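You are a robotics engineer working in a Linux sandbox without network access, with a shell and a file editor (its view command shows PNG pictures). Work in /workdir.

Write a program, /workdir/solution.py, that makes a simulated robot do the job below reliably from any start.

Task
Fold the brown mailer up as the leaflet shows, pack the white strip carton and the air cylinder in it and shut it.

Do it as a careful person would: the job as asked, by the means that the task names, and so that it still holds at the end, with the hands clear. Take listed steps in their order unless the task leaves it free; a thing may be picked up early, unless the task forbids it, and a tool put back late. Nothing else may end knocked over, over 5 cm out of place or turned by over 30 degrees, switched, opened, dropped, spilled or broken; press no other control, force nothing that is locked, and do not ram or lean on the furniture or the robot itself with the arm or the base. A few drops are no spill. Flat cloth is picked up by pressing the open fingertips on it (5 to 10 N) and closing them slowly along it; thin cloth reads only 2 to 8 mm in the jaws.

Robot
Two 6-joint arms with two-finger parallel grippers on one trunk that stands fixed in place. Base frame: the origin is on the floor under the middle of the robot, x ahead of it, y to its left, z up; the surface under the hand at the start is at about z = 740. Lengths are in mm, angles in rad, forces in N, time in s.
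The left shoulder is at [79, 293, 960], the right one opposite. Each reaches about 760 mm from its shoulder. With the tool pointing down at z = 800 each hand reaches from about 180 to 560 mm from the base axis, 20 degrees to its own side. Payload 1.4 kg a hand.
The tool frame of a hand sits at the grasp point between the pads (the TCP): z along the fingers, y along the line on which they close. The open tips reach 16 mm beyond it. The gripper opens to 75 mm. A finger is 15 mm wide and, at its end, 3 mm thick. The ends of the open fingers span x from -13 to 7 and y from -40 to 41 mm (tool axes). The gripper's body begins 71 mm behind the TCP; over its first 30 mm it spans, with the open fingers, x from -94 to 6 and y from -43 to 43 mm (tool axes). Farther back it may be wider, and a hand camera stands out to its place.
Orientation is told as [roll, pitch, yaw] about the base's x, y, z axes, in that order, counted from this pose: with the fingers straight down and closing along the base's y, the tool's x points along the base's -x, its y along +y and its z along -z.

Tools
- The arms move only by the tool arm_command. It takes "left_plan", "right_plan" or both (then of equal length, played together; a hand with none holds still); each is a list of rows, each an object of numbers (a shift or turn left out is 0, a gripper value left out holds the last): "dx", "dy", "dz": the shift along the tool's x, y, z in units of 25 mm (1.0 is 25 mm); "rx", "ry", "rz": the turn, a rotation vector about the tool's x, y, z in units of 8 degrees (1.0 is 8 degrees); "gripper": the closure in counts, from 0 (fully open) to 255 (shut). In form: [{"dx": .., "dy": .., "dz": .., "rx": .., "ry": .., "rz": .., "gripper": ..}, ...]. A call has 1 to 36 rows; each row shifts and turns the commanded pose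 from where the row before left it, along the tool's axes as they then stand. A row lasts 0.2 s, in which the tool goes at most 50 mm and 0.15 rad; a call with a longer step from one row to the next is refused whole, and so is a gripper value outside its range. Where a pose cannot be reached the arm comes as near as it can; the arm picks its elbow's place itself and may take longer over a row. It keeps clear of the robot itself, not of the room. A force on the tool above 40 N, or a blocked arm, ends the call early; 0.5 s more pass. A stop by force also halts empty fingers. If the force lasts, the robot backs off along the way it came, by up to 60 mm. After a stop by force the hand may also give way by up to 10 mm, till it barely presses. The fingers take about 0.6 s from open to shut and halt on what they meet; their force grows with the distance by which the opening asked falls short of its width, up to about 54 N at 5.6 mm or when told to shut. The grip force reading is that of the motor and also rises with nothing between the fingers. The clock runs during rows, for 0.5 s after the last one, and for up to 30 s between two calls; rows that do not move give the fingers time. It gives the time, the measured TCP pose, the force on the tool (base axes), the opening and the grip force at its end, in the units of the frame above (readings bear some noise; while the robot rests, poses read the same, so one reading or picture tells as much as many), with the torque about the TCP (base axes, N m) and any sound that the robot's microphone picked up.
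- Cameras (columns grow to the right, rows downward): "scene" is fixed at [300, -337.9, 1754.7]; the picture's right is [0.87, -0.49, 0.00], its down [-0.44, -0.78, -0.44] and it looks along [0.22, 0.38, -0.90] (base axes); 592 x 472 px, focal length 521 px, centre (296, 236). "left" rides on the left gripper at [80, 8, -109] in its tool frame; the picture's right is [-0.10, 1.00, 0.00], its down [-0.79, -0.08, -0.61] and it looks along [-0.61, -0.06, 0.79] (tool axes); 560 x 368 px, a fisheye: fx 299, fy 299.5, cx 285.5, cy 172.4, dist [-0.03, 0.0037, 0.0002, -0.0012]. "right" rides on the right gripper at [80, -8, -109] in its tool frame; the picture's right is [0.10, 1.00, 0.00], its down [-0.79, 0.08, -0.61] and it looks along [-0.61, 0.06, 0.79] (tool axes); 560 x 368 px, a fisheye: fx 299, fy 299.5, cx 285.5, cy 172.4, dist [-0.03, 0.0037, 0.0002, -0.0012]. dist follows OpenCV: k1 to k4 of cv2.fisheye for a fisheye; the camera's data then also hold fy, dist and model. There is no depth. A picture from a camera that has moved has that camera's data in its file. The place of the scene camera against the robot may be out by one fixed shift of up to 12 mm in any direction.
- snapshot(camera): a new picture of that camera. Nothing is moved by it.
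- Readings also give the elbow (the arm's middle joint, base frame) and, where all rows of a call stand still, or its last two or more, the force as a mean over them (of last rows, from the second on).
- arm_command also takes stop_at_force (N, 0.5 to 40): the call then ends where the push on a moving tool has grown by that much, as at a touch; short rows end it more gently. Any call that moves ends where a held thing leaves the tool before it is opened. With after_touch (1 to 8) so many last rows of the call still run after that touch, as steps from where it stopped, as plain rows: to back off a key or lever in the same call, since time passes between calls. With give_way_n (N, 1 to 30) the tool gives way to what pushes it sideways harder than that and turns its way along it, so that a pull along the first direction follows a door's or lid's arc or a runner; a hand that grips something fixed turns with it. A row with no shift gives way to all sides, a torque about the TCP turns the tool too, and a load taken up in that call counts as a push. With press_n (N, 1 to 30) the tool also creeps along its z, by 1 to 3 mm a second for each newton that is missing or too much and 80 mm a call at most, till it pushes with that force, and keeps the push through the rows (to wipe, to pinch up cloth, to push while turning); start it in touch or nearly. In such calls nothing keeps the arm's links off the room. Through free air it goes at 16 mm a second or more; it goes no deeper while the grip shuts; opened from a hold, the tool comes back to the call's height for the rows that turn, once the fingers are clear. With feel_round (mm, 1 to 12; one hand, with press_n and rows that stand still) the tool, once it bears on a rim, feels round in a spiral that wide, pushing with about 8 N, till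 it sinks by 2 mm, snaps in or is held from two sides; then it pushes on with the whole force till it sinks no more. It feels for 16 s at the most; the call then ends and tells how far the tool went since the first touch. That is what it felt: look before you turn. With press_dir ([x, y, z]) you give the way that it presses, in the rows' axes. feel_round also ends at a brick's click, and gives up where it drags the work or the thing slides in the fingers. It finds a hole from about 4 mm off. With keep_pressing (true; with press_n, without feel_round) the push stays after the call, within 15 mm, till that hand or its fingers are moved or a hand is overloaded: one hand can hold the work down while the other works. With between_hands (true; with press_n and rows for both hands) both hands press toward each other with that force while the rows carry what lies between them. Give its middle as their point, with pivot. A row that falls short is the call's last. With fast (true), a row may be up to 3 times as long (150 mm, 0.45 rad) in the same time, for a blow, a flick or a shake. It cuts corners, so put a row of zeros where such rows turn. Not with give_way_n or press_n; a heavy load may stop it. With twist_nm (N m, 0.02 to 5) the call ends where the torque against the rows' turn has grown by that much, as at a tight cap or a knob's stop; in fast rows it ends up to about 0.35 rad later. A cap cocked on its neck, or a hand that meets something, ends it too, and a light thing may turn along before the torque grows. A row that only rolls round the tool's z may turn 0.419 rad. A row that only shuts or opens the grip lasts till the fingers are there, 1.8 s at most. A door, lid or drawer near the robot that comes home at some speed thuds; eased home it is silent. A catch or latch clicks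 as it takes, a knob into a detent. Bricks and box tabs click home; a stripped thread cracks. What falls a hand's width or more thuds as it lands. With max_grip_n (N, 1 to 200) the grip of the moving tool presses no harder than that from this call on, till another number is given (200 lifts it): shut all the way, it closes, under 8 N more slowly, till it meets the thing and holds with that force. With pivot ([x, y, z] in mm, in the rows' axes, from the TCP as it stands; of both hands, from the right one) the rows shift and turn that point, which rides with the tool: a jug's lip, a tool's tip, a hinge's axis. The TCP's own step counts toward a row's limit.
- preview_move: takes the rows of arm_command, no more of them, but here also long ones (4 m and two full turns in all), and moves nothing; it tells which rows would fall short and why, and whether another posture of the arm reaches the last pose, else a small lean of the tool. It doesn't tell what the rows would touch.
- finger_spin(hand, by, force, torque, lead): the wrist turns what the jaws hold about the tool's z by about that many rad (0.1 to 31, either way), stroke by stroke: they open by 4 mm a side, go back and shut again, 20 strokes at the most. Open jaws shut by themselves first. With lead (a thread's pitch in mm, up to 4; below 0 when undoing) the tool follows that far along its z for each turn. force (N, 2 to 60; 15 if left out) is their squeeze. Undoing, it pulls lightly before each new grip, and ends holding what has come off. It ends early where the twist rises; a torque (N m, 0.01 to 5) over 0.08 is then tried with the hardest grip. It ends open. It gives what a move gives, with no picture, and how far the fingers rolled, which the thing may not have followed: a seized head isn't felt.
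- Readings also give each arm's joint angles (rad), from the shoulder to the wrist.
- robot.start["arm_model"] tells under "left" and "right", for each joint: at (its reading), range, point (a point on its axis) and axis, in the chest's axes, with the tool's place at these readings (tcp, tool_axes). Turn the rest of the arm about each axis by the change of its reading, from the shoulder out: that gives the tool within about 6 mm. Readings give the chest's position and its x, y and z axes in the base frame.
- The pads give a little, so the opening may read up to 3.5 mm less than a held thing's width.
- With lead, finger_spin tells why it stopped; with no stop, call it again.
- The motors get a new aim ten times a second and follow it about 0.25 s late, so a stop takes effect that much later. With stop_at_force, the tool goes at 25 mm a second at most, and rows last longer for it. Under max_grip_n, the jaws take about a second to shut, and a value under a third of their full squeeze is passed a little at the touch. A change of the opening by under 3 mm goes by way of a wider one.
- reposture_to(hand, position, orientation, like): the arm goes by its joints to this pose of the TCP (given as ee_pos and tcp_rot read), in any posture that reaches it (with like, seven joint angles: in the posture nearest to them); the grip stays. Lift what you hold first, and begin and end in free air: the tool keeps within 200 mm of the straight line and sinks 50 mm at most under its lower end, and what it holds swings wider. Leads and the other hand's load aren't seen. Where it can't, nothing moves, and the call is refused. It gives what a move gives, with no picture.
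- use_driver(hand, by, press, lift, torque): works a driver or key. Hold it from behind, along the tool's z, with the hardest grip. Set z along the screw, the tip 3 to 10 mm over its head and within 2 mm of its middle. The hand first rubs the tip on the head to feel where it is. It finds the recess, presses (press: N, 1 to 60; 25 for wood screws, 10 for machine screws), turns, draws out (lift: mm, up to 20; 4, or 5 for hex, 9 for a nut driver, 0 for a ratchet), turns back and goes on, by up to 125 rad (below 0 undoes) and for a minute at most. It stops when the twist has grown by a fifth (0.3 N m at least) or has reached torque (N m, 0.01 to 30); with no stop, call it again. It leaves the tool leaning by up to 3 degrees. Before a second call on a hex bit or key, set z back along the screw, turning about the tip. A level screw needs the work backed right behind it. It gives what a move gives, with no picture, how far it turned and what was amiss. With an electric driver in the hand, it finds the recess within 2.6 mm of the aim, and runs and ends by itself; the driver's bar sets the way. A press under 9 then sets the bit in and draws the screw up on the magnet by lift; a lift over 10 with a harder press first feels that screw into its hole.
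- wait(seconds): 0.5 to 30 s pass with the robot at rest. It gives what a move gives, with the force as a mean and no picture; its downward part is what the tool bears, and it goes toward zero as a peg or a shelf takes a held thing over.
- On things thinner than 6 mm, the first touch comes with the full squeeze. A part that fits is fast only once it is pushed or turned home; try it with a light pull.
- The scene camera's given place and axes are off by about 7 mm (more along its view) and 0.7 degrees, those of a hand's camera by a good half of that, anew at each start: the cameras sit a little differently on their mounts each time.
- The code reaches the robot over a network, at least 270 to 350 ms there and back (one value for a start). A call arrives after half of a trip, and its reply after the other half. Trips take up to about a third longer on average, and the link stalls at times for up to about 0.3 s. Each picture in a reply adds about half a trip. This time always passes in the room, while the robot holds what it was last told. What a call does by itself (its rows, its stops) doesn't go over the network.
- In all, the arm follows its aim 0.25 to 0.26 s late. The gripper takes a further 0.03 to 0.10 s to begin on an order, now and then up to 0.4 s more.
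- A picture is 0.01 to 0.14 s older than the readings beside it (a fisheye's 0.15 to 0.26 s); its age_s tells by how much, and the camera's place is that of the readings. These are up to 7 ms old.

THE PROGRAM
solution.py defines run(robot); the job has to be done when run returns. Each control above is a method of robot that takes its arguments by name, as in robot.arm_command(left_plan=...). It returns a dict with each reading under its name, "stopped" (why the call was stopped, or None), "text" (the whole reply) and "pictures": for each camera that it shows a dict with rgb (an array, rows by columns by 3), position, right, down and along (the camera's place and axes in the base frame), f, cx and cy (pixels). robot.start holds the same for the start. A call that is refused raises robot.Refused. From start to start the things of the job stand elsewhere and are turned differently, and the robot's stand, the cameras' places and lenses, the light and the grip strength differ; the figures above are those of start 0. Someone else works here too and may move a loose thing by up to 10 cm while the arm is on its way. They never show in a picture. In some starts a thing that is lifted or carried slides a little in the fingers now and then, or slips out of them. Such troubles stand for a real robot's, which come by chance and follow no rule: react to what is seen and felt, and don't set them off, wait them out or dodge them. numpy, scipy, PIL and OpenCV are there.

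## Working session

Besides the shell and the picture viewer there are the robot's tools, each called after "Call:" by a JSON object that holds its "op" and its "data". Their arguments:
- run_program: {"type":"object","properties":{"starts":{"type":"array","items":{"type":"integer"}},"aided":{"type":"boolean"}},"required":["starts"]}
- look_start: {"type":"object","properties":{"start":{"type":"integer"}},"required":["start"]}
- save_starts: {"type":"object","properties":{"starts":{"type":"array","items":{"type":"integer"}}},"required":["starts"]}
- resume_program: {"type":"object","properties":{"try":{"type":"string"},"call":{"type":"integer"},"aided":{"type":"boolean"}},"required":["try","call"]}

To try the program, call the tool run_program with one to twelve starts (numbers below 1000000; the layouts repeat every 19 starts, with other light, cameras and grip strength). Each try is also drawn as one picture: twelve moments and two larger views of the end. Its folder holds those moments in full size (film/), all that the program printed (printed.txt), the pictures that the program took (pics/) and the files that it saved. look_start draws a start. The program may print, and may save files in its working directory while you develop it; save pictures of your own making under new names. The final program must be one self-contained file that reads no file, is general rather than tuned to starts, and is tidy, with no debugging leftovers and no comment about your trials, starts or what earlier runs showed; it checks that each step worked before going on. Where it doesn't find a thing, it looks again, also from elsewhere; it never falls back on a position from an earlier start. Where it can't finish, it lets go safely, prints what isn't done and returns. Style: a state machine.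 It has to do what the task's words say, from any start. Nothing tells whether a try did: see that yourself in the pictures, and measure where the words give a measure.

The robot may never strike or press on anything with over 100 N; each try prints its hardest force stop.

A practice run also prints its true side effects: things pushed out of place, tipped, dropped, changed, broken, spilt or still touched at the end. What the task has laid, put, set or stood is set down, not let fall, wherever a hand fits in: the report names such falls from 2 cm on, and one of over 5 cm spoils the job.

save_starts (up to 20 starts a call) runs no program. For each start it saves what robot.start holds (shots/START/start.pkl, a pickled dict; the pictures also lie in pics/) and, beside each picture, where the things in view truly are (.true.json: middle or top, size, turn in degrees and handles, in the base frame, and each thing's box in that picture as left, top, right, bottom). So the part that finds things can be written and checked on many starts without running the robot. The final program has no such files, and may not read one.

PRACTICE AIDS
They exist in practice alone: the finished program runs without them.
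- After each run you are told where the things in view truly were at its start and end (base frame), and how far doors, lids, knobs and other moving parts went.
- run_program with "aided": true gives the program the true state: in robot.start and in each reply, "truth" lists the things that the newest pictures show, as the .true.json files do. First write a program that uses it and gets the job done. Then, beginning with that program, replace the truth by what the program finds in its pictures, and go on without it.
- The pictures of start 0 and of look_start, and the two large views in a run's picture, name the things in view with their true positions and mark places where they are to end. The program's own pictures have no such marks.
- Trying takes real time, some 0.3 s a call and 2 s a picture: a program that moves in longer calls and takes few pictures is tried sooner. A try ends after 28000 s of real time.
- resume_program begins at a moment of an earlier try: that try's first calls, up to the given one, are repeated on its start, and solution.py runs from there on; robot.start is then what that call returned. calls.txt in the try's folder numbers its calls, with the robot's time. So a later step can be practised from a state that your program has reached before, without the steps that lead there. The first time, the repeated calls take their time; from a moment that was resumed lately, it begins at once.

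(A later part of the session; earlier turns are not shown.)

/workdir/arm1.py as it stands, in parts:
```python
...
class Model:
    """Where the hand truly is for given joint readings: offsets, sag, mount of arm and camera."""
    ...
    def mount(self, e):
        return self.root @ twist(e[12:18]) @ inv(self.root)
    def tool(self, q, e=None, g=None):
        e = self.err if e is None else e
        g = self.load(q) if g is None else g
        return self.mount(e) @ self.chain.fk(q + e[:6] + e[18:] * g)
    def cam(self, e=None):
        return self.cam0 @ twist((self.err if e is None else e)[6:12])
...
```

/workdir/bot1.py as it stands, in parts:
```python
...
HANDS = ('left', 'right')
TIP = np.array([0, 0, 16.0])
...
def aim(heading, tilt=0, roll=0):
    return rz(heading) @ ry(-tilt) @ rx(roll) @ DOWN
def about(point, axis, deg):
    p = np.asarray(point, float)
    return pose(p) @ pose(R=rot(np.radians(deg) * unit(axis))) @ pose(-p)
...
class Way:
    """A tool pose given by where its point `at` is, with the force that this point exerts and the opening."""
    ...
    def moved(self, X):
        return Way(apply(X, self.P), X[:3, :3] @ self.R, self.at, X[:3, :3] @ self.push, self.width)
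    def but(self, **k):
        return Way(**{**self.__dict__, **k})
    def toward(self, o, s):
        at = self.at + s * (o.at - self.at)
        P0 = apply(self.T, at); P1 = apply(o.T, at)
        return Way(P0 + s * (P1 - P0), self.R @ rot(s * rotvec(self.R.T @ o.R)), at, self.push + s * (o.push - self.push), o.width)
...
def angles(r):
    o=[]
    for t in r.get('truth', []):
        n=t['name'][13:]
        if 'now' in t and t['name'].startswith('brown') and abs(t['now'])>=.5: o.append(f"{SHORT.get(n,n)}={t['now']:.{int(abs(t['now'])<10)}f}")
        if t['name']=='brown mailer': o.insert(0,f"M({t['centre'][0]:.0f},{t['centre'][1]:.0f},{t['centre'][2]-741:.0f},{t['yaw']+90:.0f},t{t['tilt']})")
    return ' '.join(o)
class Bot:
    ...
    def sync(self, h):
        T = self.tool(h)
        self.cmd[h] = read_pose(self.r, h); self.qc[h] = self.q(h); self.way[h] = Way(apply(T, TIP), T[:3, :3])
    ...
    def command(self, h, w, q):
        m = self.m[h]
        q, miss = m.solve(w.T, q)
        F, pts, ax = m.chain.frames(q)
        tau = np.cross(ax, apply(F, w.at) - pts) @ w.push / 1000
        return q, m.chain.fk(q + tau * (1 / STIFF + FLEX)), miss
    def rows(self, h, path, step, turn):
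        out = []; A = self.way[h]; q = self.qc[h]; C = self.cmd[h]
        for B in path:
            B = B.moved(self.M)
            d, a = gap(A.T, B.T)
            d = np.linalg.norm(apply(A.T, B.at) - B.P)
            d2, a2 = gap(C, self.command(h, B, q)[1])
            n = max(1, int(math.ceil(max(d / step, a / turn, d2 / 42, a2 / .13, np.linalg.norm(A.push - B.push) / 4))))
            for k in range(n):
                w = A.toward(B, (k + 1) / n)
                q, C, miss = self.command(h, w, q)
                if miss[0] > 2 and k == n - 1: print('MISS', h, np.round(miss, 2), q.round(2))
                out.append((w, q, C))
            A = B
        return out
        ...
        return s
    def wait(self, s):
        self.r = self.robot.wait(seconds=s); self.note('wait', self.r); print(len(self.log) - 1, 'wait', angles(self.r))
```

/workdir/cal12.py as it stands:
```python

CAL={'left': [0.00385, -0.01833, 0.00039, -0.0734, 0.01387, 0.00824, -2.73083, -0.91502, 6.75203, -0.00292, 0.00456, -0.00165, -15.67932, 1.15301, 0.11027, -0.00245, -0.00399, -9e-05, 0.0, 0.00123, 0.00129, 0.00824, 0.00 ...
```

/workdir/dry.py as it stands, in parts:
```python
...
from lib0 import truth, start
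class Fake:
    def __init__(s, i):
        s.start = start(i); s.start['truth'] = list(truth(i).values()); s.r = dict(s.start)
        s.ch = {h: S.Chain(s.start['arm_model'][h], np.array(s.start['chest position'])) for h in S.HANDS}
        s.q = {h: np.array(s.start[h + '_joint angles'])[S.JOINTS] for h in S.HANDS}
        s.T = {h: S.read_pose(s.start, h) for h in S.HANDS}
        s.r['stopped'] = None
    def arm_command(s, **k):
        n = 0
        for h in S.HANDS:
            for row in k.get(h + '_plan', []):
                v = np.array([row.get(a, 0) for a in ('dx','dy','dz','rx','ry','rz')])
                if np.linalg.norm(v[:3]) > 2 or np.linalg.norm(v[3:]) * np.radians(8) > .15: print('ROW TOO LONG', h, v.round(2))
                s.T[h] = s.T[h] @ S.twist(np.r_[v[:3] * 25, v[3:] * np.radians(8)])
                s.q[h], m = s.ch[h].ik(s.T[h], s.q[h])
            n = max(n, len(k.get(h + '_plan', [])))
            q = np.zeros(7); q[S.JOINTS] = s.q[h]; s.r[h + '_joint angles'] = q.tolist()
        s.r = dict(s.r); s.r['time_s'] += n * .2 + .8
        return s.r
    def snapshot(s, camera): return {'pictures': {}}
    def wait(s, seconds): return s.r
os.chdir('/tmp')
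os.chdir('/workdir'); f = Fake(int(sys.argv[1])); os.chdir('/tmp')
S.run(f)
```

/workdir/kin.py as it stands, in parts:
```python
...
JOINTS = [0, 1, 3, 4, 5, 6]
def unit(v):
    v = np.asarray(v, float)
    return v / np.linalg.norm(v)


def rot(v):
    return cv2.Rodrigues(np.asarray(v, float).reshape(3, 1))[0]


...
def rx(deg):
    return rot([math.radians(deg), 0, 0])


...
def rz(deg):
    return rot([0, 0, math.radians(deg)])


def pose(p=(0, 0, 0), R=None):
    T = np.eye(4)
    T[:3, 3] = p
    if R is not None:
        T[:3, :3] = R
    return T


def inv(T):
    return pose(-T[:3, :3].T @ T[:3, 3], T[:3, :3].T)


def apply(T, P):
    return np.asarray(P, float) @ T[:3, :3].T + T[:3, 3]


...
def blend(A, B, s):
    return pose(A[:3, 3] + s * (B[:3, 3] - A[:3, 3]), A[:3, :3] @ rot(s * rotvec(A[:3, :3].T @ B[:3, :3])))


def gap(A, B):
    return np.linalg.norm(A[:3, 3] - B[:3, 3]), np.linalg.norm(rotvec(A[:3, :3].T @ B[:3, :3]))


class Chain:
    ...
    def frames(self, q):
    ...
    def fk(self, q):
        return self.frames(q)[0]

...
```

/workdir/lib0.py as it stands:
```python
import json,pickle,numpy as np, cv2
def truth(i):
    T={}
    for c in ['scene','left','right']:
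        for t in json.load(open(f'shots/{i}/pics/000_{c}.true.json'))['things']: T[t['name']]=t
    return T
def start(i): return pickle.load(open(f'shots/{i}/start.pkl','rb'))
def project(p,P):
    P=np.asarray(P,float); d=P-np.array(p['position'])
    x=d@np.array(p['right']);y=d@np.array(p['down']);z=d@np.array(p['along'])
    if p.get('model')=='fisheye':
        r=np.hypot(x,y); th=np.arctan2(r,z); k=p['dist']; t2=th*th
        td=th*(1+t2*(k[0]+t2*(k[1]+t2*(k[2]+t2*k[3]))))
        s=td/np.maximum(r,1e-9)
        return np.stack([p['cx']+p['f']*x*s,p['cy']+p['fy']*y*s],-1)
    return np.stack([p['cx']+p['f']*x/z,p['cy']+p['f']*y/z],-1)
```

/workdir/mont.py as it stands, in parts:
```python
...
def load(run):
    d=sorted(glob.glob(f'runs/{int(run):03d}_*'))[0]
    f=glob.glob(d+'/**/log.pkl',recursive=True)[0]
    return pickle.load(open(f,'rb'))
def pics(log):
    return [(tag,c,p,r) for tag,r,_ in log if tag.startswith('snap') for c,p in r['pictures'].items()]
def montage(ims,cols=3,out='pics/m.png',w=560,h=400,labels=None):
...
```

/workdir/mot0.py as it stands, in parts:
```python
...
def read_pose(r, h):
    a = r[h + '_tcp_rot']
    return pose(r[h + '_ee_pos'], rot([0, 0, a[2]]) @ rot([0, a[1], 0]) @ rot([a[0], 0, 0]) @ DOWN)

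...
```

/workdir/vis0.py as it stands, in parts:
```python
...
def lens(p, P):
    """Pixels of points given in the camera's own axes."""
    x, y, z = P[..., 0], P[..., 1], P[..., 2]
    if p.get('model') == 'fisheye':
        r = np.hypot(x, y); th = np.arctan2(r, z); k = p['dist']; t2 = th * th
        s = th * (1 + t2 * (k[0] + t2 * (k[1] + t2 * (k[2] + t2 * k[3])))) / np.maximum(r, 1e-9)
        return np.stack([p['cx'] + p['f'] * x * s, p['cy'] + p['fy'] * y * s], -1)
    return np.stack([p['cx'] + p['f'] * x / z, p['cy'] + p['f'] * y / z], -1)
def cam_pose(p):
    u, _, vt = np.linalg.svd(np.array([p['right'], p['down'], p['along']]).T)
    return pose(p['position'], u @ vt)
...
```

Call:
{"op": "resume_program", "data": {"try": "018_start12", "call": 45, "aided": true}}

```text
start 12: the program crashed; ended at 199 s after 10 calls; force stops 0; side effects: spares box is still touched; picture: runs/019_start12/film.png
truly, at the start (base frame, mm): brown mailer middle [295.0, -13.0, 741.0], turned -88.0 degrees; white strip carton middle [498.0, -335.0, 750.0], turned -36.0 degrees; brown mailer inside top [299.0, -12.0, 743.0], turned -88.0 degrees; air cylinder middle [407.0, 323.0, 749.0], turned 85.0 degrees; green plug gauge middle [432.0, -528.0, 782.0], turned -90.0 degrees; red plug gauge middle [432.0, -458.0, 782.0], turned -90.0 degrees; yellow oil bottle middle [462.0, -602.0, 790.0], turned -90.0 degrees; brown mailer left outer wall middle [290.0, 122.0, 741.0], turned to -0.0 degrees (shut 90.0, open 0.0); brown mailer left wall top middle [289.0, 157.0, 741.0], turned to 0.0 degrees (shut 90.0, open 0.0); brown mailer left back ear middle [380.0, 116.0, 741.0], turned to 0.0 degrees (shut 90.0, open 0.0); brown mailer left inner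 wall middle [288.0, 191.0, 741.0], turned to 0.0 degrees (shut 90.0, open 0.0); brown mailer left front ear middle [202.0, 111.0, 741.0], turned to -0.0 degrees (shut 90.0, open 0.0); brown mailer back wall middle [385.0, -10.0, 741.0], turned to -0.0 degrees (shut 90.0, open 0.0); brown mailer left lid wing middle [471.0, 108.0, 741.0], turned to 0.0 degrees (shut 90.0, open 0.0); brown mailer front wall middle [204.0, -15.0, 741.0], turned to 0.0 degrees (shut 90.0, open 0.0); brown mailer lid middle [474.0, -7.0, 741.0], turned to -0.0 degrees (shut 90.0, open 0.0)
truly, at the end (base frame, mm): brown mailer middle [295.0, -13.0, 741.0], turned -88.0 degrees; white strip carton middle [498.0, -335.0, 750.0], turned -36.0 degrees; brown mailer inside top [299.0, -13.0, 743.0], turned -88.0 degrees; air cylinder middle [407.0, 323.0, 749.0], turned 85.0 degrees; brown mailer left wall top middle [291.0, 97.0, 808.0], turned to 5.6 degrees (shut 90.0, open 0.0); brown mailer left outer wall middle [291.0, 94.0, 773.0], turned to 84.1 degrees (shut 90.0, open 0.0); brown mailer left inner wall middle [291.0, 96.0, 842.0], turned to 1.8 degrees (shut 90.0, open 0.0); brown mailer right outer wall middle [299.0, -148.0, 742.0], turned to 0.0 degrees (shut 90.0, open 0.0); brown mailer right wall top middle [300.0, -182.0, 742.0], turned to -0.0 degrees (shut 90.0, open 0.0); brown mailer right back ear middle [388.0, -136.0, 742.0], turned to 0.0 degrees (shut 90.0, open 0.0); brown mailer left front ear middle [202.0, 111.0, 742.0], turned to 0.0 degrees (shut 90.0, open 0.0); brown mailer right front ear middle [210.0, -142.0, 742.0], turned to 0.0 degrees (shut 90.0, open 0.0); brown mailer left back ear middle [380.0, 116.0, 742.0], turned to 0.0 degrees (shut 90.0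, open 0.0); brown mailer back wall middle [385.0, -10.0, 741.0], turned to 0.0 degrees (shut 90.0, open 0.0); brown mailer right inner wall middle [301.0, -217.0, 742.0], turned to -0.0 degrees (shut 90.0, open 0.0); brown mailer front wall middle [205.0, -16.0, 742.0], turned to 0.0 degrees (shut 90.0, open 0.0)
truly, parts that move: brown mailer left outer wall turns from 90 (shut) to 0 (open) degrees: -0 at the start, -0 to 141.8 on the way, 84.1 at the end; brown mailer left wall top turns from 90 (shut) to 0 (open) degrees: 0 at the start, 0 to 6.1 on the way, 5.6 at the end; brown mailer left back ear turns from 90 (shut) to 0 (open) degrees: 0 at the start, 0 to 0 on the way, 0 at the end; brown mailer left inner wall turns from 90 (shut) to 0 (open) degrees: 0 at the start, 0 to 2.4 on the way, 1.8 at the end; brown mailer left front ear turns from 90 (shut) to 0 (open) degrees: -0 at the start, -0 to -0 on the way, 0 at the end; brown mailer back wall turns from 90 (shut) to 0 (open) degrees: -0 at the start, -0 to -0 on the way, 0 at the end; brown mailer left lid wing turns from 90 (shut) to 0 (open) degrees: 0 at the start, 0 to 0 on the way, 0 at the end; brown mailer front wall turns from 90 (shut) to 0 (open) degrees: 0 at the start, 0 to 0 on the way, 0 at the end
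  snap 10 scene  M(295,-13,0,2,t0) Lt=5.7 Lo=84 Li=1.8
46 top l(-0,57,20)(-0.8,65.4,33.1)F(-2,6,7)w0 M(295,-13,0,2,t0) Lt=5.7 Lo=141 Li=1.8
47 wait M(295,-13,0,2,t0) Lt=5.7 Lo=141 Li=1.8
48 wait M(295,-13,0,2,t0) Lt=5.6 Lo=141 Li=1.8
49 low l(-0,121,48)(2.3,120.7,48.6)F(-0,-0,0)w0 M(295,-13,0,2,t0) Lt=5.6 Lo=84 Li=1.8
50 top l(-0,57,20)(-1.3,65.7,32.7)F(-2,5,7)w0 M(295,-13,0,2,t0) Lt=5.6 Lo=141 Li=1.8
51 wait M(295,-13,0,2,t0) Lt=5.6 Lo=141 Li=1.8
52 wait M(295,-13,0,2,t0) Lt=5.6 Lo=141 Li=1.8
53 low l(-0,121,48)(0.8,121.1,49.7)F(0,-0,1)w0 M(295,-13,0,2,t0) Lt=5.6 Lo=84 Li=1.8
54 wait M(295,-13,0,2,t0) Lt=5.6 Lo=84 Li=1.8
MISS left [62.55  0.26] [0.82 0.81 0.99 1.5  1.84 0.9 ]
Traceback (most recent call last):
  File "solution.py", line 399, in run
    job(b)
    ~~~^^^
  File "solution.py", line 384, in job
    b.go(left=[Way((0, 150, 70), aim(0, 0, -30)), Way((0, 150, 165), aim(0, 0, -10)), Way((0, 70, 165), aim(0, 0, 25)), Way((0, 80, 60), aim(0, 0, 25))], tag='over')
    ~~~~^^^^^^^^^^^^^^^^^^^^^^^^^^^^^^^^^^^^^^^^^^^^^^^^^^^^^^^^^^^^^^^^^^^^^^^^^^^^^^^^^^^^^^^^^^^^^^^^^^^^^^^^^^^^^^^^^^^^^^^^^^^^^^^^^^^^^^^^^^^^^^^^^^^^^^^^^^^^^
  File "solution.py", line 318, in go
    self.r = self.robot.arm_command(**plans, **(opts or {}))
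             ~~~~~~~~~~~~~~~~~~~~~~^^^^^^^^^^^^^^^^^^^^^^^^^
  File "/workdir/tape.py", line 24, in call
    r = getattr(self.robot, name)(**k)
Refused: row 11 steps farther than a row can; nothing moved
```

```bash
cd /workdir && cat > box.py <<'EOF'

# The mailer in its own frame: origin under the middle of the base, x toward the lid, y to the left.
CARD = 2.6
def mirrored(points):
    return [(x, -y) for x, y in reversed(points)]
def band(x0, x1, y):
    return [(x0, -y), (x1, -y), (x1, y), (x0, y)]
def make_panels():
    """name: (parent, a point of the crease, its axis, outline), all as the blank lies flat."""
    P = {'base': (None, (0, 0), (0, 0), band(-59, 59, 103.4)),
         'front': ('base', (-59, 0), (0, 1), band(-121.5, -59, 100)),
         'back': ('base', (59, 0), (0, -1), band(59, 122, 100)),
         'lid': ('back', (122, 0), (0, -1), band(122, 237, 92)),
         'flap': ('lid', (237, 0), (0, -1), [(237, -88), (275, -88), (288, -83), (293, -70), (293, 70), (288, 83), (275, 88), (237, 88)])}
    ear = [(62, 100), (119, 100), (119, 132), (106, 155), (65, 155), (62, 152)]
    left = {'front ear': ('front', 100, [(-x, y) for x, y in reversed(ear)]),
            'back ear': ('back', 100, ear),
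            'outer': ('base', 103.4, [(-59, 103.4), (59, 103.4), (59, 166.4), (-59, 166.4)]),
            'top': ('{} outer', 166.4, [(-54, 166.4), (54, 166.4), (54, 173.2), (-54, 173.2)]),
            'inner': ('{} top', 173.2, [(-54, 173.2), (54, 173.2), (54, 234.7), (-54, 234.7)]),
            'wing': ('lid', 92, [(126, 92), (229, 92), (211, 145), (174, 145), (156, 135), (140, 122), (129, 106)])}
    for side, s in (('left', 1), ('right', -1)):
        for name, (parent, y, outline) in left.items():
            P[f'{side} {name}'] = (parent.format(side), (0, s * y), (s, 0), outline if s > 0 else mirrored(outline))
    return P
PANELS = make_panels()
def panel_poses(angles):
    T = {'base': np.eye(4)}
    for name, (parent, point, axis, _) in PANELS.items():
        if parent:
            T[name] = T[parent] @ about((*point, CARD / 2), (*axis, 0), angles.get(name, 0))
    return T
EOF
cat > plan.py <<'EOF'
"""Offline geometry: hand, arm, body and box shapes, clearances and drawings."""
from vis0 import *
from lib0 import truth, start
exec(open('/workdir/mot0.py').read().split('class Bot')[0]); exec(open('/workdir/arm1.py').read()); exec(open('/workdir/cal12.py').read()); exec(open('/workdir/bot1.py').read()); exec(open('/workdir/box.py').read())
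from scipy.spatial import ConvexHull
np.set_printoptions(linewidth=200, suppress=True, precision=1)
def boxpts(x, y, z): return [(a, b, c) for a in x for b in y for c in z]
def cyl(a, b, r, n=10):
    a, b = np.array(a, float), np.array(b, float); d = unit(b - a); u = unit(np.cross(d, [.3, .5, .8])); v = np.cross(d, u)
    return [p + r * (math.cos(t) * u + math.sin(t) * v) for p in (a, b) for t in np.arange(n) * 2 * math.pi / n]
class Hull:
    def __init__(s, pts, name, step=6):
        s.name = name; s.V = np.array(pts, float); H = ConvexHull(s.V); s.eq = np.unique(H.equations.round(6), axis=0); s.tri = H.simplices; s.n = H.equations[:, :3]
        E = {tuple(sorted((t[i], t[(i + 1) % 3]))) for t in H.simplices for i in range(3)}
        s.S = np.vstack([np.linspace(s.V[a], s.V[b], 2 + int(np.linalg.norm(s.V[a] - s.V[b]) / step)) for a, b in E])
        s.c = s.V.mean(0); s.r = np.linalg.norm(s.V - s.c, axis=1).max()
    def sd(s, P): return (P @ s.eq[:, :3].T + s.eq[:, 3]).max(1)
def dist(A, TA, B, TB, far=40):
    X = inv(TA) @ TB
    if np.linalg.norm(apply(X, B.c) - A.c) - A.r - B.r > far: return far
    return min(A.sd(apply(X, B.S)).min(), B.sd(apply(inv(X), A.S)).min(), far)
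def sect(z, x0, t): return boxpts((x0, 6.5), (0, t), (z,))
F1 = sect(16, -8, 3) + sect(-4, -31, 7) + sect(-16, -46, 10.5)
F2 = sect(-16, -46, 10.5) + sect(-45, -84, 24) + sect(-56, -92, 26)
flip = lambda P: [(x, -y, z) for x, y, z in P]
FING = {1: [Hull(F1, 'tip+', 3), Hull(F2, 'finger+')], -1: [Hull(flip(F1), 'tip-', 3), Hull(flip(F2), 'finger-')]}
def handparts(s):
    return [Hull(boxpts((-94, 6), (-44, 44), (-82, -56)), 'body'), Hull(cyl((-45, 0, -82), (-45, 0, -135), 30), 'motor', 10),
            Hull(cyl((-5, 0, -100), (75, 8 * s, -120), 7), 'stalk'), Hull(boxpts((66, 96), (8 * s - 14, 8 * s + 14), (-126, -98)), 'cam')]
HAND = {'left': handparts(1), 'right': handparts(-1)}
S12 = start(12)
MODEL = {h: Model(S12, h) for h in HANDS}
for h in HANDS: MODEL[h].err = np.zeros(24)
def link_poses(ch, q):
    R, t = np.eye(3), np.zeros(3); out = []
    for p, a, d in zip(ch.points, ch.axes, q - ch.q0):
        S = rot(a * d); t = t + R @ (p - S @ p); R = R @ S; out.append(pose(t, R))
    return out
def armparts(ch):
    p, a = ch.points, ch.axes; up = a[5]; c = p[5] + up * ((p[4] - p[5]) @ up); out = unit(p[4] - c)
    return [(1, Hull(cyl(p[1], p[2], 36), 'upper', 20)), (2, Hull(cyl(p[2] + [0, 0, 55], p[3], 32), 'fore', 20)),
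            (3, Hull(cyl(p[3] - 36 * a[3], p[3] + 36 * a[3], 32), 'wrist', 12)), (3, Hull(cyl(p[4], p[4] + 56 * out, 30), 'yawmotor', 12)),
            (4, Hull(cyl(p[5], c + 28 * up, 31), 'rollmotor', 12))]
ARM = {h: armparts(MODEL[h].chain) for h in HANDS}
BODY = [Hull(boxpts((-40, 158), (-400, 400), (838, 868)), 'bar', 15)]
def parts(h, q, w):
    ch = MODEL[h].chain; T = ch.fk(q); L = link_poses(ch, q)
    return [(f, T @ pose((0, s * w / 2, 0))) for s in (1, -1) for f in FING[s]] + [(p, T) for p in HAND[h]] + [(p, L[j]) for j, p in ARM[h]]
PH = {n: Hull([(x, y, z) for x, y in v[3] for z in (0, CARD)], n, 5) for n, v in PANELS.items()}
def boxparts(M, ang): return [(PH[n], M @ T) for n, T in panel_poses(ang).items()]
def nearest(A, B, skip=lambda a, b: False):
    return min([(round(float(dist(a, Ta, b, Tb)), 1), a.name, b.name) for a, Ta in A for b, Tb in B if not skip(a.name, b.name)], default=(99, '', ''))
def lowest(A, skip=('tip+', 'tip-')): return min((round(float(apply(T, a.V)[:, 2].min() - 740), 1), a.name) for a, T in A if a.name not in skip)
def draw(items, eye, target, size=(640, 480), f=900, im=None, proj=None):
    if proj is None:
        eye = np.array(eye, float); z = unit(np.array(target) - eye); x = unit(np.cross(z, [0, 0, 1]) if abs(z[2]) < .999 else [0, -1, 0]); C = inv(pose(eye, np.array([x, np.cross(z, x), z]).T))
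        pic = dict(f=f, cx=size[0] / 2, cy=size[1] / 2)
    else: C, pic = proj
    col = np.full((size[1], size[0], 3), 235, np.uint8); zb = np.full((size[1], size[0]), 1e9)
    for (H, T), c in items:
        V = apply(C @ T, H.V)
        if V[:, 2].min() < 20: continue
        uv = lens(pic, V)
        for t, n in zip(H.tri, H.n):
            n = (C @ T)[:3, :3] @ n
            if n @ V[t[0]] > 0: continue
            x0, y0 = np.maximum(uv[t].min(0).astype(int), 0); x1, y1 = np.minimum(uv[t].max(0).astype(int) + 2, size)
            if x1 <= x0 or y1 <= y0: continue
            m = np.zeros((y1 - y0, x1 - x0), np.uint8); cv2.fillConvexPoly(m, ((uv[t] - [x0, y0]) * 16).astype(np.int32), 1, 8, 4)
            ys, xs = np.nonzero(m); ys += y0; xs += x0
            if not len(ys): continue
            d = np.clip((n @ V[t[0]]) / (n[0] * (xs - pic['cx']) / pic['f'] + n[1] * (ys - pic['cy']) / pic['f'] + n[2] - 1e-9), V[t, 2].min(), V[t, 2].max())
            k = d < zb[ys, xs]; zb[ys[k], xs[k]] = d[k]; col[ys[k], xs[k]] = np.array(c) * (.55 + .45 * abs(n @ unit([.4, -.5, -.8])))
    return col
EOF
cat > t10.py <<'EOF'
from plan import *
from mont import *
ims=[]
for run,i in ((15,1),(17,3),(17,6),(13,4)):
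    tag,c,p,r=pics(load(run))[i]
    ms={h:Model(S12,h) for h in HANDS}
    Q={}
    for h in HANDS:
        m=ms[h]; m.err=np.array(CAL[h]); q=np.array(r[h+'_joint angles'])[JOINTS]; Q[h]=(q+m.err[:6]+m.err[18:]*m.load(q), m.mount(m.err))
    C=inv(cam_pose(p)) if c=='scene' else inv(ms[c].tool(np.array(r[c+'_joint angles'])[JOINTS])@ms[c].cam())
    k=4 if c!='scene' else 3
    im=cv2.resize(p['rgb'],None,fx=k,fy=k,interpolation=cv2.INTER_CUBIC); im=np.clip((im/255.)**.6*255,0,255).astype(np.uint8)
    U=[]
    for h in HANDS:
        if h==c: continue
        for H,T in parts(h,Q[h][0],r[h+'_width']):
            uv=(lens(p,apply(C@Q[h][1]@T,H.S))+.5)*k; cv2.polylines(im,[cv2.convexHull(uv.astype(np.int32))],True,(255,0,0),1,cv2.LINE_AA)
            if H.name not in('upper','fore'): U.append(uv)
    if c=='scene':
        uv=(lens(p,apply(C,BODY[0].S))+.5)*k
        for u in uv: cv2.circle(im,tuple(u.astype(int)),2,(0,255,0),-1)
    else:
        U=np.vstack(U); a=np.maximum(U.min(0)-60,0).astype(int); b=(U.max(0)+60).astype(int); im=im[a[1]:b[1],a[0]:b[0]]
    ims.append(im)
montage(ims,2,w=900,h=700)
EOF
python3 t10.py
```

```text
(no output)
```

View /workdir/pics/m.png

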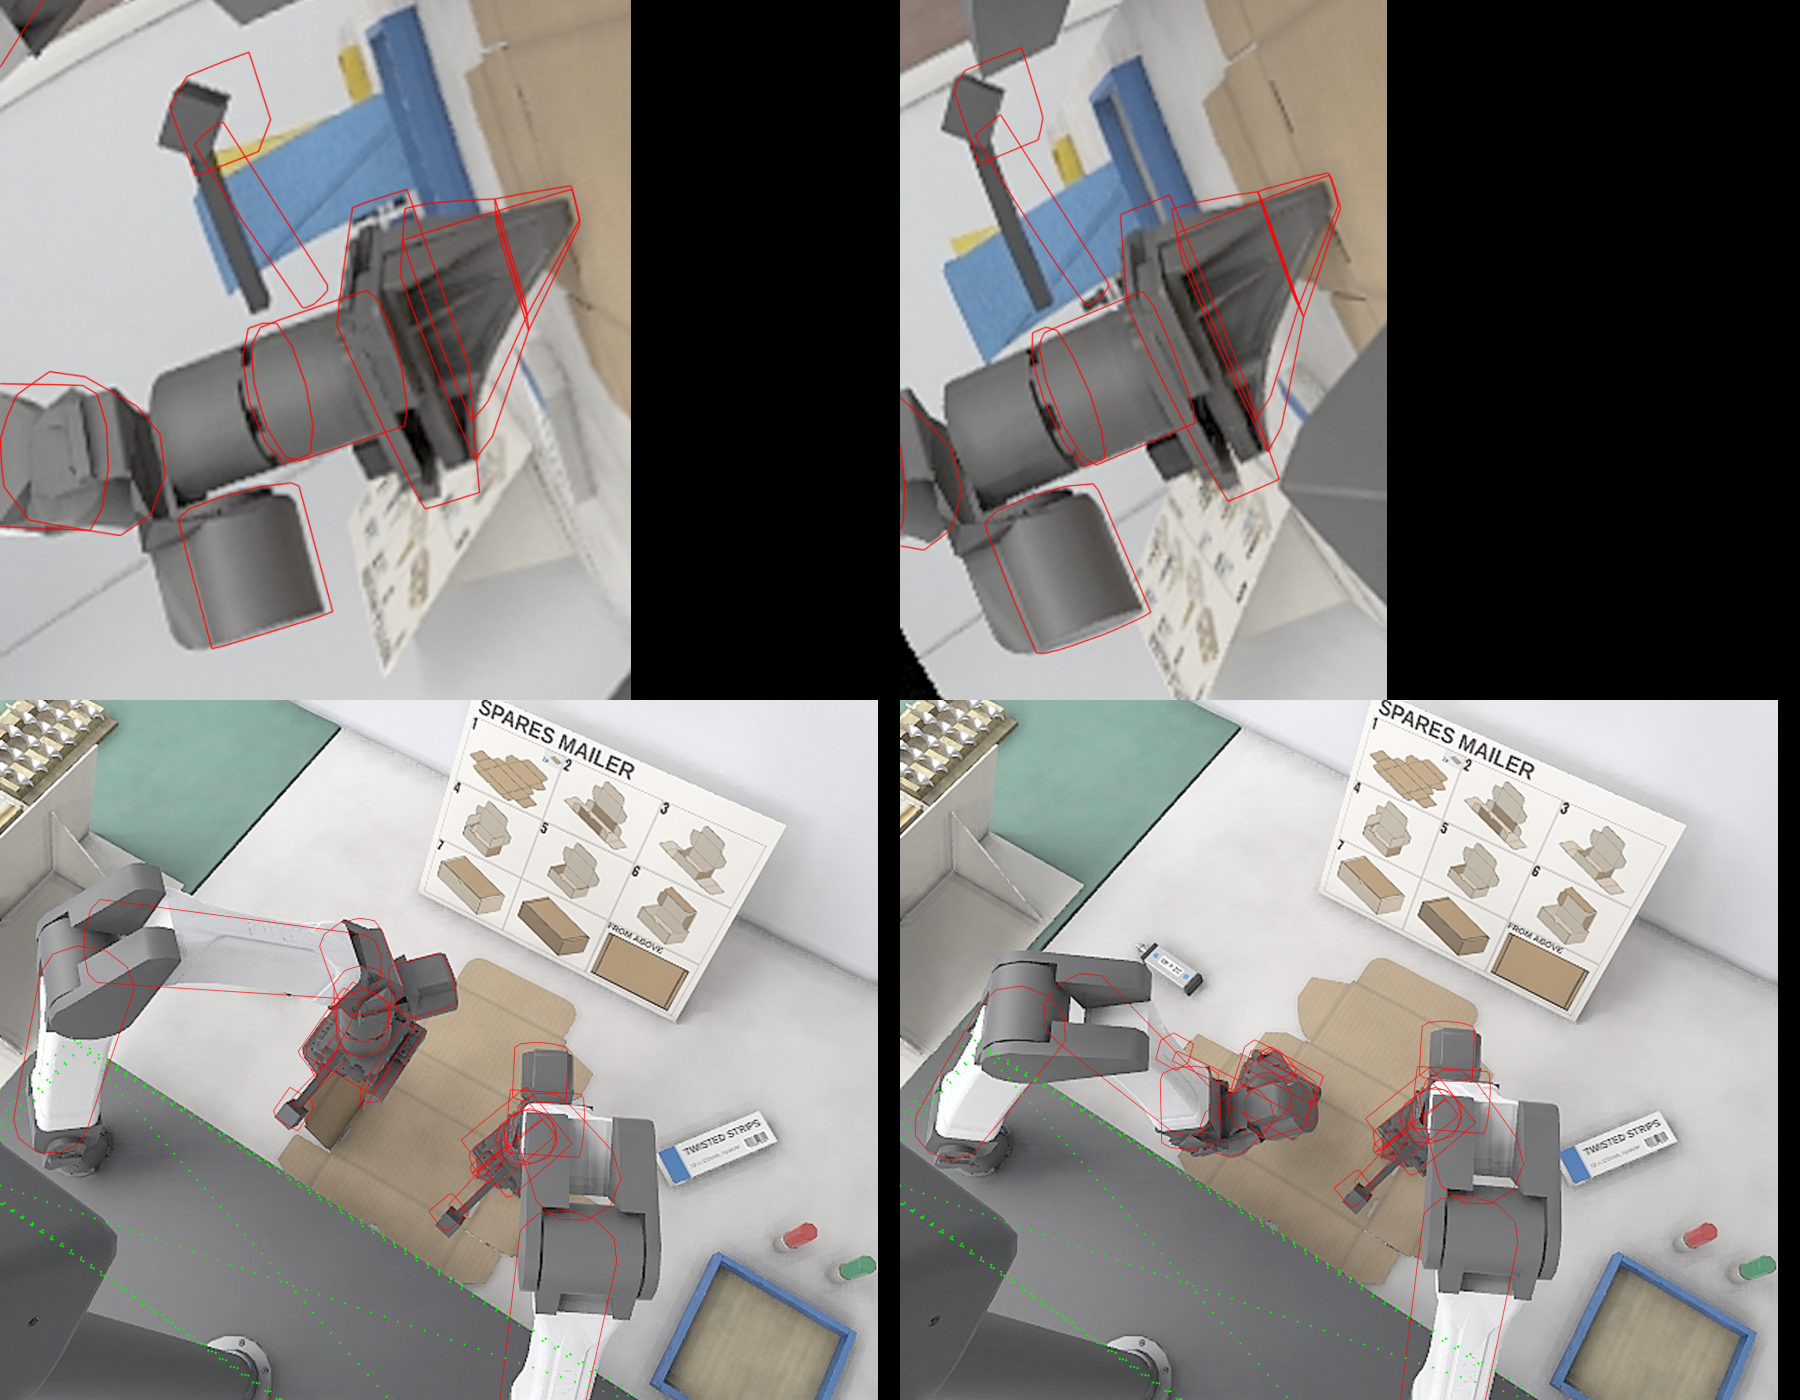

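```bash
cd /workdir && python3 - <<'EOF'
s=open('plan.py').read()
s=s.replace("Hull(cyl((-45, 0, -82), (-45, 0, -135), 30), 'motor', 10)","Hull(cyl((-45, 0, -82), (-45, 0, -190), 30), 'motor', 10)")
s=s.replace("Hull(cyl((-5, 0, -100), (75, 8 * s, -120), 7), 'stalk'), Hull(boxpts((66, 96), (8 * s - 14, 8 * s + 14), (-126, -98)), 'cam')","Hull(cyl((-15, 0, -120), (75, 8 * s, -120), 6), 'stalk'), Hull(boxpts((70, 96), (8 * s - 11, 8 * s + 11), (-130, -104)), 'cam')")
s=s.replace(""",
            (4, Hull(cyl(p[5], c + 28 * up, 31), 'rollmotor', 12))]""",""", (2, Hull(cyl(p[2] - 50 * a[2], p[2] + 50 * a[2], 45), 'elbow', 20))]""")
s+='''
class Fake:
    """Ideal robot for dry runs; keeps every row."""
    Refused = Exception
    def __init__(s, i=12):
        s.start = dict(start(i)); s.r = dict(s.start); s.r['stopped'] = None
        s.T = {h: read_pose(s.start, h) for h in HANDS}; s.q = {h: np.array(s.start[h + '_joint angles'])[JOINTS] for h in HANDS}
    def arm_command(s, **k):
        n = 0
        for h in HANDS:
            for row in k.get(h + '_plan', []):
                v = np.array([row.get(a, 0) for a in ('dx', 'dy', 'dz', 'rx', 'ry', 'rz')])
                if np.linalg.norm(v[:3]) > 2 or np.linalg.norm(v[3:]) * np.radians(8) > .15: print('ROW TOO LONG', h, v.round(2))
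            n = max(n, len(k.get(h + '_plan', [])))
        s.r = dict(s.r); s.r['time_s'] += n * .2 + .9
        return s.r
    def wait(s, seconds): s.r['time_s'] += seconds + .4; return s.r
def checker(Base):
    class Check(Base):
        def setup(s):
            for h in HANDS: s.m[h].err = np.zeros(24); s.sync(h)
            s.ang = {}; s.next = None; s.w = {h: 75. for h in HANDS}; s.frames = []; s.boxM = None; s.nextM = None; s.quiet = False
        def hint(s, M=None, **a): s.next = {**s.ang, **{k.replace('_', ' '): v for k, v in a.items()}}; s.nextM = M
        def snap(s, *a, **k): pass
        def wait(s, t): s.robot.wait(t)
        def at(s, h, pt=TIP): return apply(inv(s.M) @ s.way[h].T, pt)
        def go(s, step=35, turn=0.12, hold=0, tag='', opts=None, **paths):
            P = {h: s.rows(h, p if isinstance(p, list) else [p], step, turn) for h, p in paths.items()}
            n = max(len(p) for p in P.values()); a0 = s.ang; a1 = s.next or a0; s.next = None
            M0 = s.boxM if s.boxM is not None else s.M; M1 = s.nextM if s.nextM is not None else M0; s.nextM = None
            worst = {}; qs = {h: [s.qc[h]] for h in P}
            for k in range(n):
                for h, p in P.items():
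                    s.way[h], s.qc[h], s.cmd[h] = p[min(k, len(p) - 1)]; qs[h].append(s.qc[h])
                    if s.way[h].width is not None: s.w[h] = s.way[h].width
                f = (k + 1) / n; ang = {x: a0.get(x, 0) + f * (a1[x] - a0.get(x, 0)) for x in a1}; M = blend(M0, M1, f)
                if s.quiet or (k % 2 and k < n - 1): continue
                A = {h: parts(h, s.qc[h], s.w[h]) for h in HANDS}; B = boxparts(M, ang)
                res = {'hands': nearest(A['left'], A['right'])}
                for h in HANDS:
                    res[h[0] + '-bar'] = nearest([x for x in A[h] if x[0].name != 'upper'], [(BODY[0], np.eye(4))]); res[h[0] + '-tab'] = lowest(A[h])
                    res[h[0] + '-box'] = nearest([x for x in A[h] if not x[0].name.startswith('tip')], B)
                for key, v in res.items():
                    if key not in worst or v < worst[key]: worst[key] = v
            s.ang = a1; s.boxM = M1; s.robot.r['time_s'] += (n + hold) * .2 + .9
            s.frames.append((tag, dict(s.qc), dict(s.w), M1, a1))
            if s.quiet: return s.r
            lim = {'hands': 25, 'bar': 25, 'tab': 7, 'box': 6}
            out = ['%s=%.0f(%s)' % (k, v[0], '/'.join(v[1:])) for k, v in worst.items() if v[0] < lim[k.split('-')[-1]]]
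            for h in P:
                c = s.m[h].chain; Q = np.array(qs[h]); m = np.minimum(Q - c.lo, c.hi - Q).min(0)
                if m.min() < .2: out.append('%s-q%d=%.2f' % (h[0], m.argmin() + 1, m.min()))
                if np.abs(np.diff(Q, axis=0)).max() > .3: out.append('%s-jump=%.2f' % (h[0], np.abs(np.diff(Q, axis=0)).max()))
            print('%2d %5.1f %-10s' % (len(s.frames) - 1, s.robot.r['time_s'], tag), *out)
            return s.r
        def show(s, sel, views=((-500, 0, 500),), cols=4, size=(450, 340), f=620):
            from mont import montage
            ims = []; L = []
            for i in sel:
                tag, Q, W, M, ang = s.frames[i]
                items = [(x, (205, 160, 105)) for x in boxparts(M, ang)] + [(x, (110, 130, 220)) for x in parts('left', Q['left'], W['left'])] + [(x, (110, 200, 130)) for x in parts('right', Q['right'], W['right'])]
                for v in views:
                    c = M[:3, 3] + [0, 0, 70]; ims.append(draw(items, c + v, c, size, f)); L.append('%d %s' % (i, tag))
            montage(ims, cols, w=size[0], h=size[1], labels=L)
    return Check
'''
open('plan.py','w').write(s)
s=open('bot1.py').read()
s=s.replace("    def but(self","""    def sided(self, hand):
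        if hand == 'left': return self
        S = np.diag([1.0, -1, 1])
        return Way(S @ self.P, S @ self.R @ S, S @ self.at, S @ self.push, self.width)
    def but(self""")
s=s.replace("    def wait(self, s):","    def hint(self, *a, **k): pass\n    def wait(self, s):")
s=s.replace("            for k in range(n):\n                w = A.toward(B, (k + 1) / n)\n                q, C, miss = self.command(h, w, q)\n                if miss[0] > 2 and k == n - 1: print('MISS', h, np.round(miss, 2), q.round(2))\n                out.append((w, q, C))",
"""            for k in range(n):
                w = A.toward(B, (k + 1) / n)
                q, C1, miss = self.command(h, w, q)
                if miss[0] > 2 and k == n - 1: print('MISS', h, np.round(miss, 2), q.round(2))
                d, a = gap(C, C1); m = int(max(d / 49, a / .148)) + 1
                out += [(w, q, blend(C, C1, (j + 1) / m)) for j in range(m)]; C = C1""")
open('bot1.py','w').write(s)
EOF
cat > ph.py <<'EOF'

OTHER = {'left': 'right', 'right': 'left'}
def lean(deg, heading=0, tilt=0):
    """The hand leant outward (toward +y) about the x axis."""
    return rx(-deg) @ aim(heading, tilt)
def act(b, hand, F, ways, **k):
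    return b.go(**{hand: [w.sided(hand).moved(F) for w in ways]}, **k)
def under(b, hand, F, x, y, width=0, z=11):
    """Gets a fingertip under the flat edge at y."""
    face = width / 2 if width else -3
    P = (6.5, face, 16); first = 7 if width else 14
    act(b, hand, F, [Way((x, y + 7, 0), lean(first, 6), P, (0, 0, -2))], step=5, tag='down')
    act(b, hand, F, [Way((x, y, 0), lean(first, 6), P, (0, -5, -1))], step=3, tag='in')
    act(b, hand, F, [Way((x, y, 5), lean(first, 6, -8), P, (0, -6, 0)), Way((x, y, z), lean(first, 6, -25), P, (0, -6, 0))], step=2, turn=.06, tag='lift')
    act(b, hand, F, [Way((x, y, z + 1), lean(first + 13, 4, -25), P, (0, -5, 0)), Way((x, y, z + 2), lean(first + 27, 0, -23), P, (0, -4, 0))], turn=.07, tag='lean')
    act(b, hand, F, [Way((x, y, z + 2), lean(first + 31, -15, -18), P, (0, -3, 0))], turn=.07, tag='yaw')
def arc(x, hinge, a, r, R, off=3, push=0, at=TIP, width=None):
    """The fingertip against the outside of a wall that stands at angle a."""
    u = np.array([0, math.cos(math.radians(a)), math.sin(math.radians(a))]); n = np.array([0, u[2], -u[1]])
    return Way(np.array([x, hinge, 1.3]) + r * u + off * n, R, at, -push * n, width)
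FA = pose(R=rz(-90))
def back_wall(b):
    x = -25
    hold = Way((-15, 20, 2.5), lean(52), (0, 3, 16), width=0)
    b.go(left=[Way((x, 300, 110), lean(14), width=0).moved(FA), Way((x, 304, 14), lean(14, 6), (6.5, -3, 16)).moved(FA)],
         right=[hold.but(P=(-15, 120, 110), R=lean(25)).sided('right').moved(FA), hold.but(P=(-15, 20, 16)).sided('right').moved(FA)], hold=1, tag='above')
    b.snap('scene')
    act(b, 'right', FA, [hold, hold.but(push=(0, 0, -22))], step=5, tag='hold')
    b.hint(back=1)
    under(b, 'left', FA, x, 293)
    b.snap('left')
    b.hint(back=6, lid=3, flap=1)
    act(b, 'left', FA, [Way((x, 283, 13), lean(55, -5, -6)), Way((x, 270, 24), lean(65))], step=5, turn=.08, tag='under')
    b.hint(back=17, lid=11, flap=3)
    act(b, 'left', FA, [Way((x, 255, 50), lean(75)), Way((x, 240, 72), lean(82))], step=10, tag='raise')
    b.hint(back=22, lid=13, flap=3)
    act(b, 'left', FA, [Way((x, 180, 52), lean(82))], step=12, tag='slide')
    b.hint(back=27, lid=10, flap=0)
    act(b, 'left', FA, [Way((x, 140, 33), lean(78)), arc(x, 59, 27, 54, lean(73))], step=12, tag='slide')
    b.snap('scene')
    b.hint(back=60, lid=3)
    act(b, 'left', FA, [arc(x, 59, a, 52, lean(l), push=f) for a, l, f in ((40, 72, 3), (50, 70, 3.5), (60, 66, 4))], step=8, tag='60')
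    b.hint(back=100)
    act(b, 'left', FA, [arc(x, 59, a, 52, lean(l), push=f) for a, l, f in ((75, 60, 5), (88, 52, 5.5), (100, 45, 6))], step=8, tag='100')
    b.hint(back=140)
    act(b, 'left', FA, [arc(x, 59, a, 52, lean(l), push=f) for a, l, f in ((115, 35, 7), (128, 25, 8), (140, 15, 12))], step=8, tag='140')
    b.snap('scene')
    b.wait(8)
    b.hint(back=84)
    act(b, 'left', FA, [arc(x, 59, a, 52, lean(l), push=f) for a, l, f in ((125, 25, 4), (105, 40, 2), (84, 50, 0))] + [Way((x, 90, 55), lean(50))], step=12, tag='free')
    b.snap('scene')
def front_wall(b):
    x = 10; W = 50
    hold = Way((-25, 12, 2.5), lean(0), width=0)
    b.go(left=[w.moved(FA) for w in (Way((-25, 170, 110), lean(25)), Way((-90, 170, 215), lean(10, 0, 20)), Way((-60, 120, 255), lean(10, 0, 35)), Way((-40, 12, 255), lean(20, 0, 35)), Way((-25, 12, 130), lean(0, 0, 10)), hold.but(P=(-25, 12, 16)))],
         right=[w.sided('right').moved(FA) for w in (Way((-15, 30, 25), lean(50)), Way((x, 120, 40), lean(25), width=W), Way((x, 132, 14), lean(7, 6), (6.5, W / 2, 16)))], tag='swap')
    act(b, 'left', FA, [hold, hold.but(push=(0, 0, -20))], step=5, tag='hold')
    b.hint(front=5)
    under(b, 'right', FA, x, 121.5, W, 9)
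EOF
cat > p1.py <<'EOF'
import sys
from plan import *
exec(open('ph.py').read())
b=checker(Bot)(Fake()); b.setup()
b.M=pose((335,-60,740),rz(float(sys.argv[1])))
back_wall(b); front_wall(b)
b.show([0,8,10,13,14,16,18,20],views=((-150,-50,700),(700,0,150)))
EOF
time python3 p1.py 90
```

```text
 0   4.1 above      l-q4=0.14
 1   6.8 hold      
 2   8.3 down      
 3   9.8 in        
 4  12.3 lift      
 5  14.8 lean       l-tab=2(body)
 6  16.7 yaw       
 7  19.4 under     
 8  21.7 raise      l-tab=3(yawmotor) l-box=2(finger-/flap)
 9  23.8 slide      l-tab=2(yawmotor) l-box=5(body/flap) l-q5=0.10
10  26.1 slide      l-tab=2(body) l-box=-13(body/lid) l-q5=0.10
11  28.2 60         l-box=-9(body/lid)
12  30.3 100       
13  32.4 140        r-box=-4(yawmotor/flap)
14  43.7 free      
15  49.4 swap       hands=18(yawmotor/wrist)
16  51.9 hold       hands=17(yawmotor/motor)
17  53.4 down       hands=17(yawmotor/motor)
18  54.9 in         hands=11(yawmotor/motor)
19  57.4 lift       hands=15(yawmotor/motor)
20  59.9 lean      
21  61.8 yaw       
real	0m9.732s
user	0m8.549s
sys	0m1.082s
```

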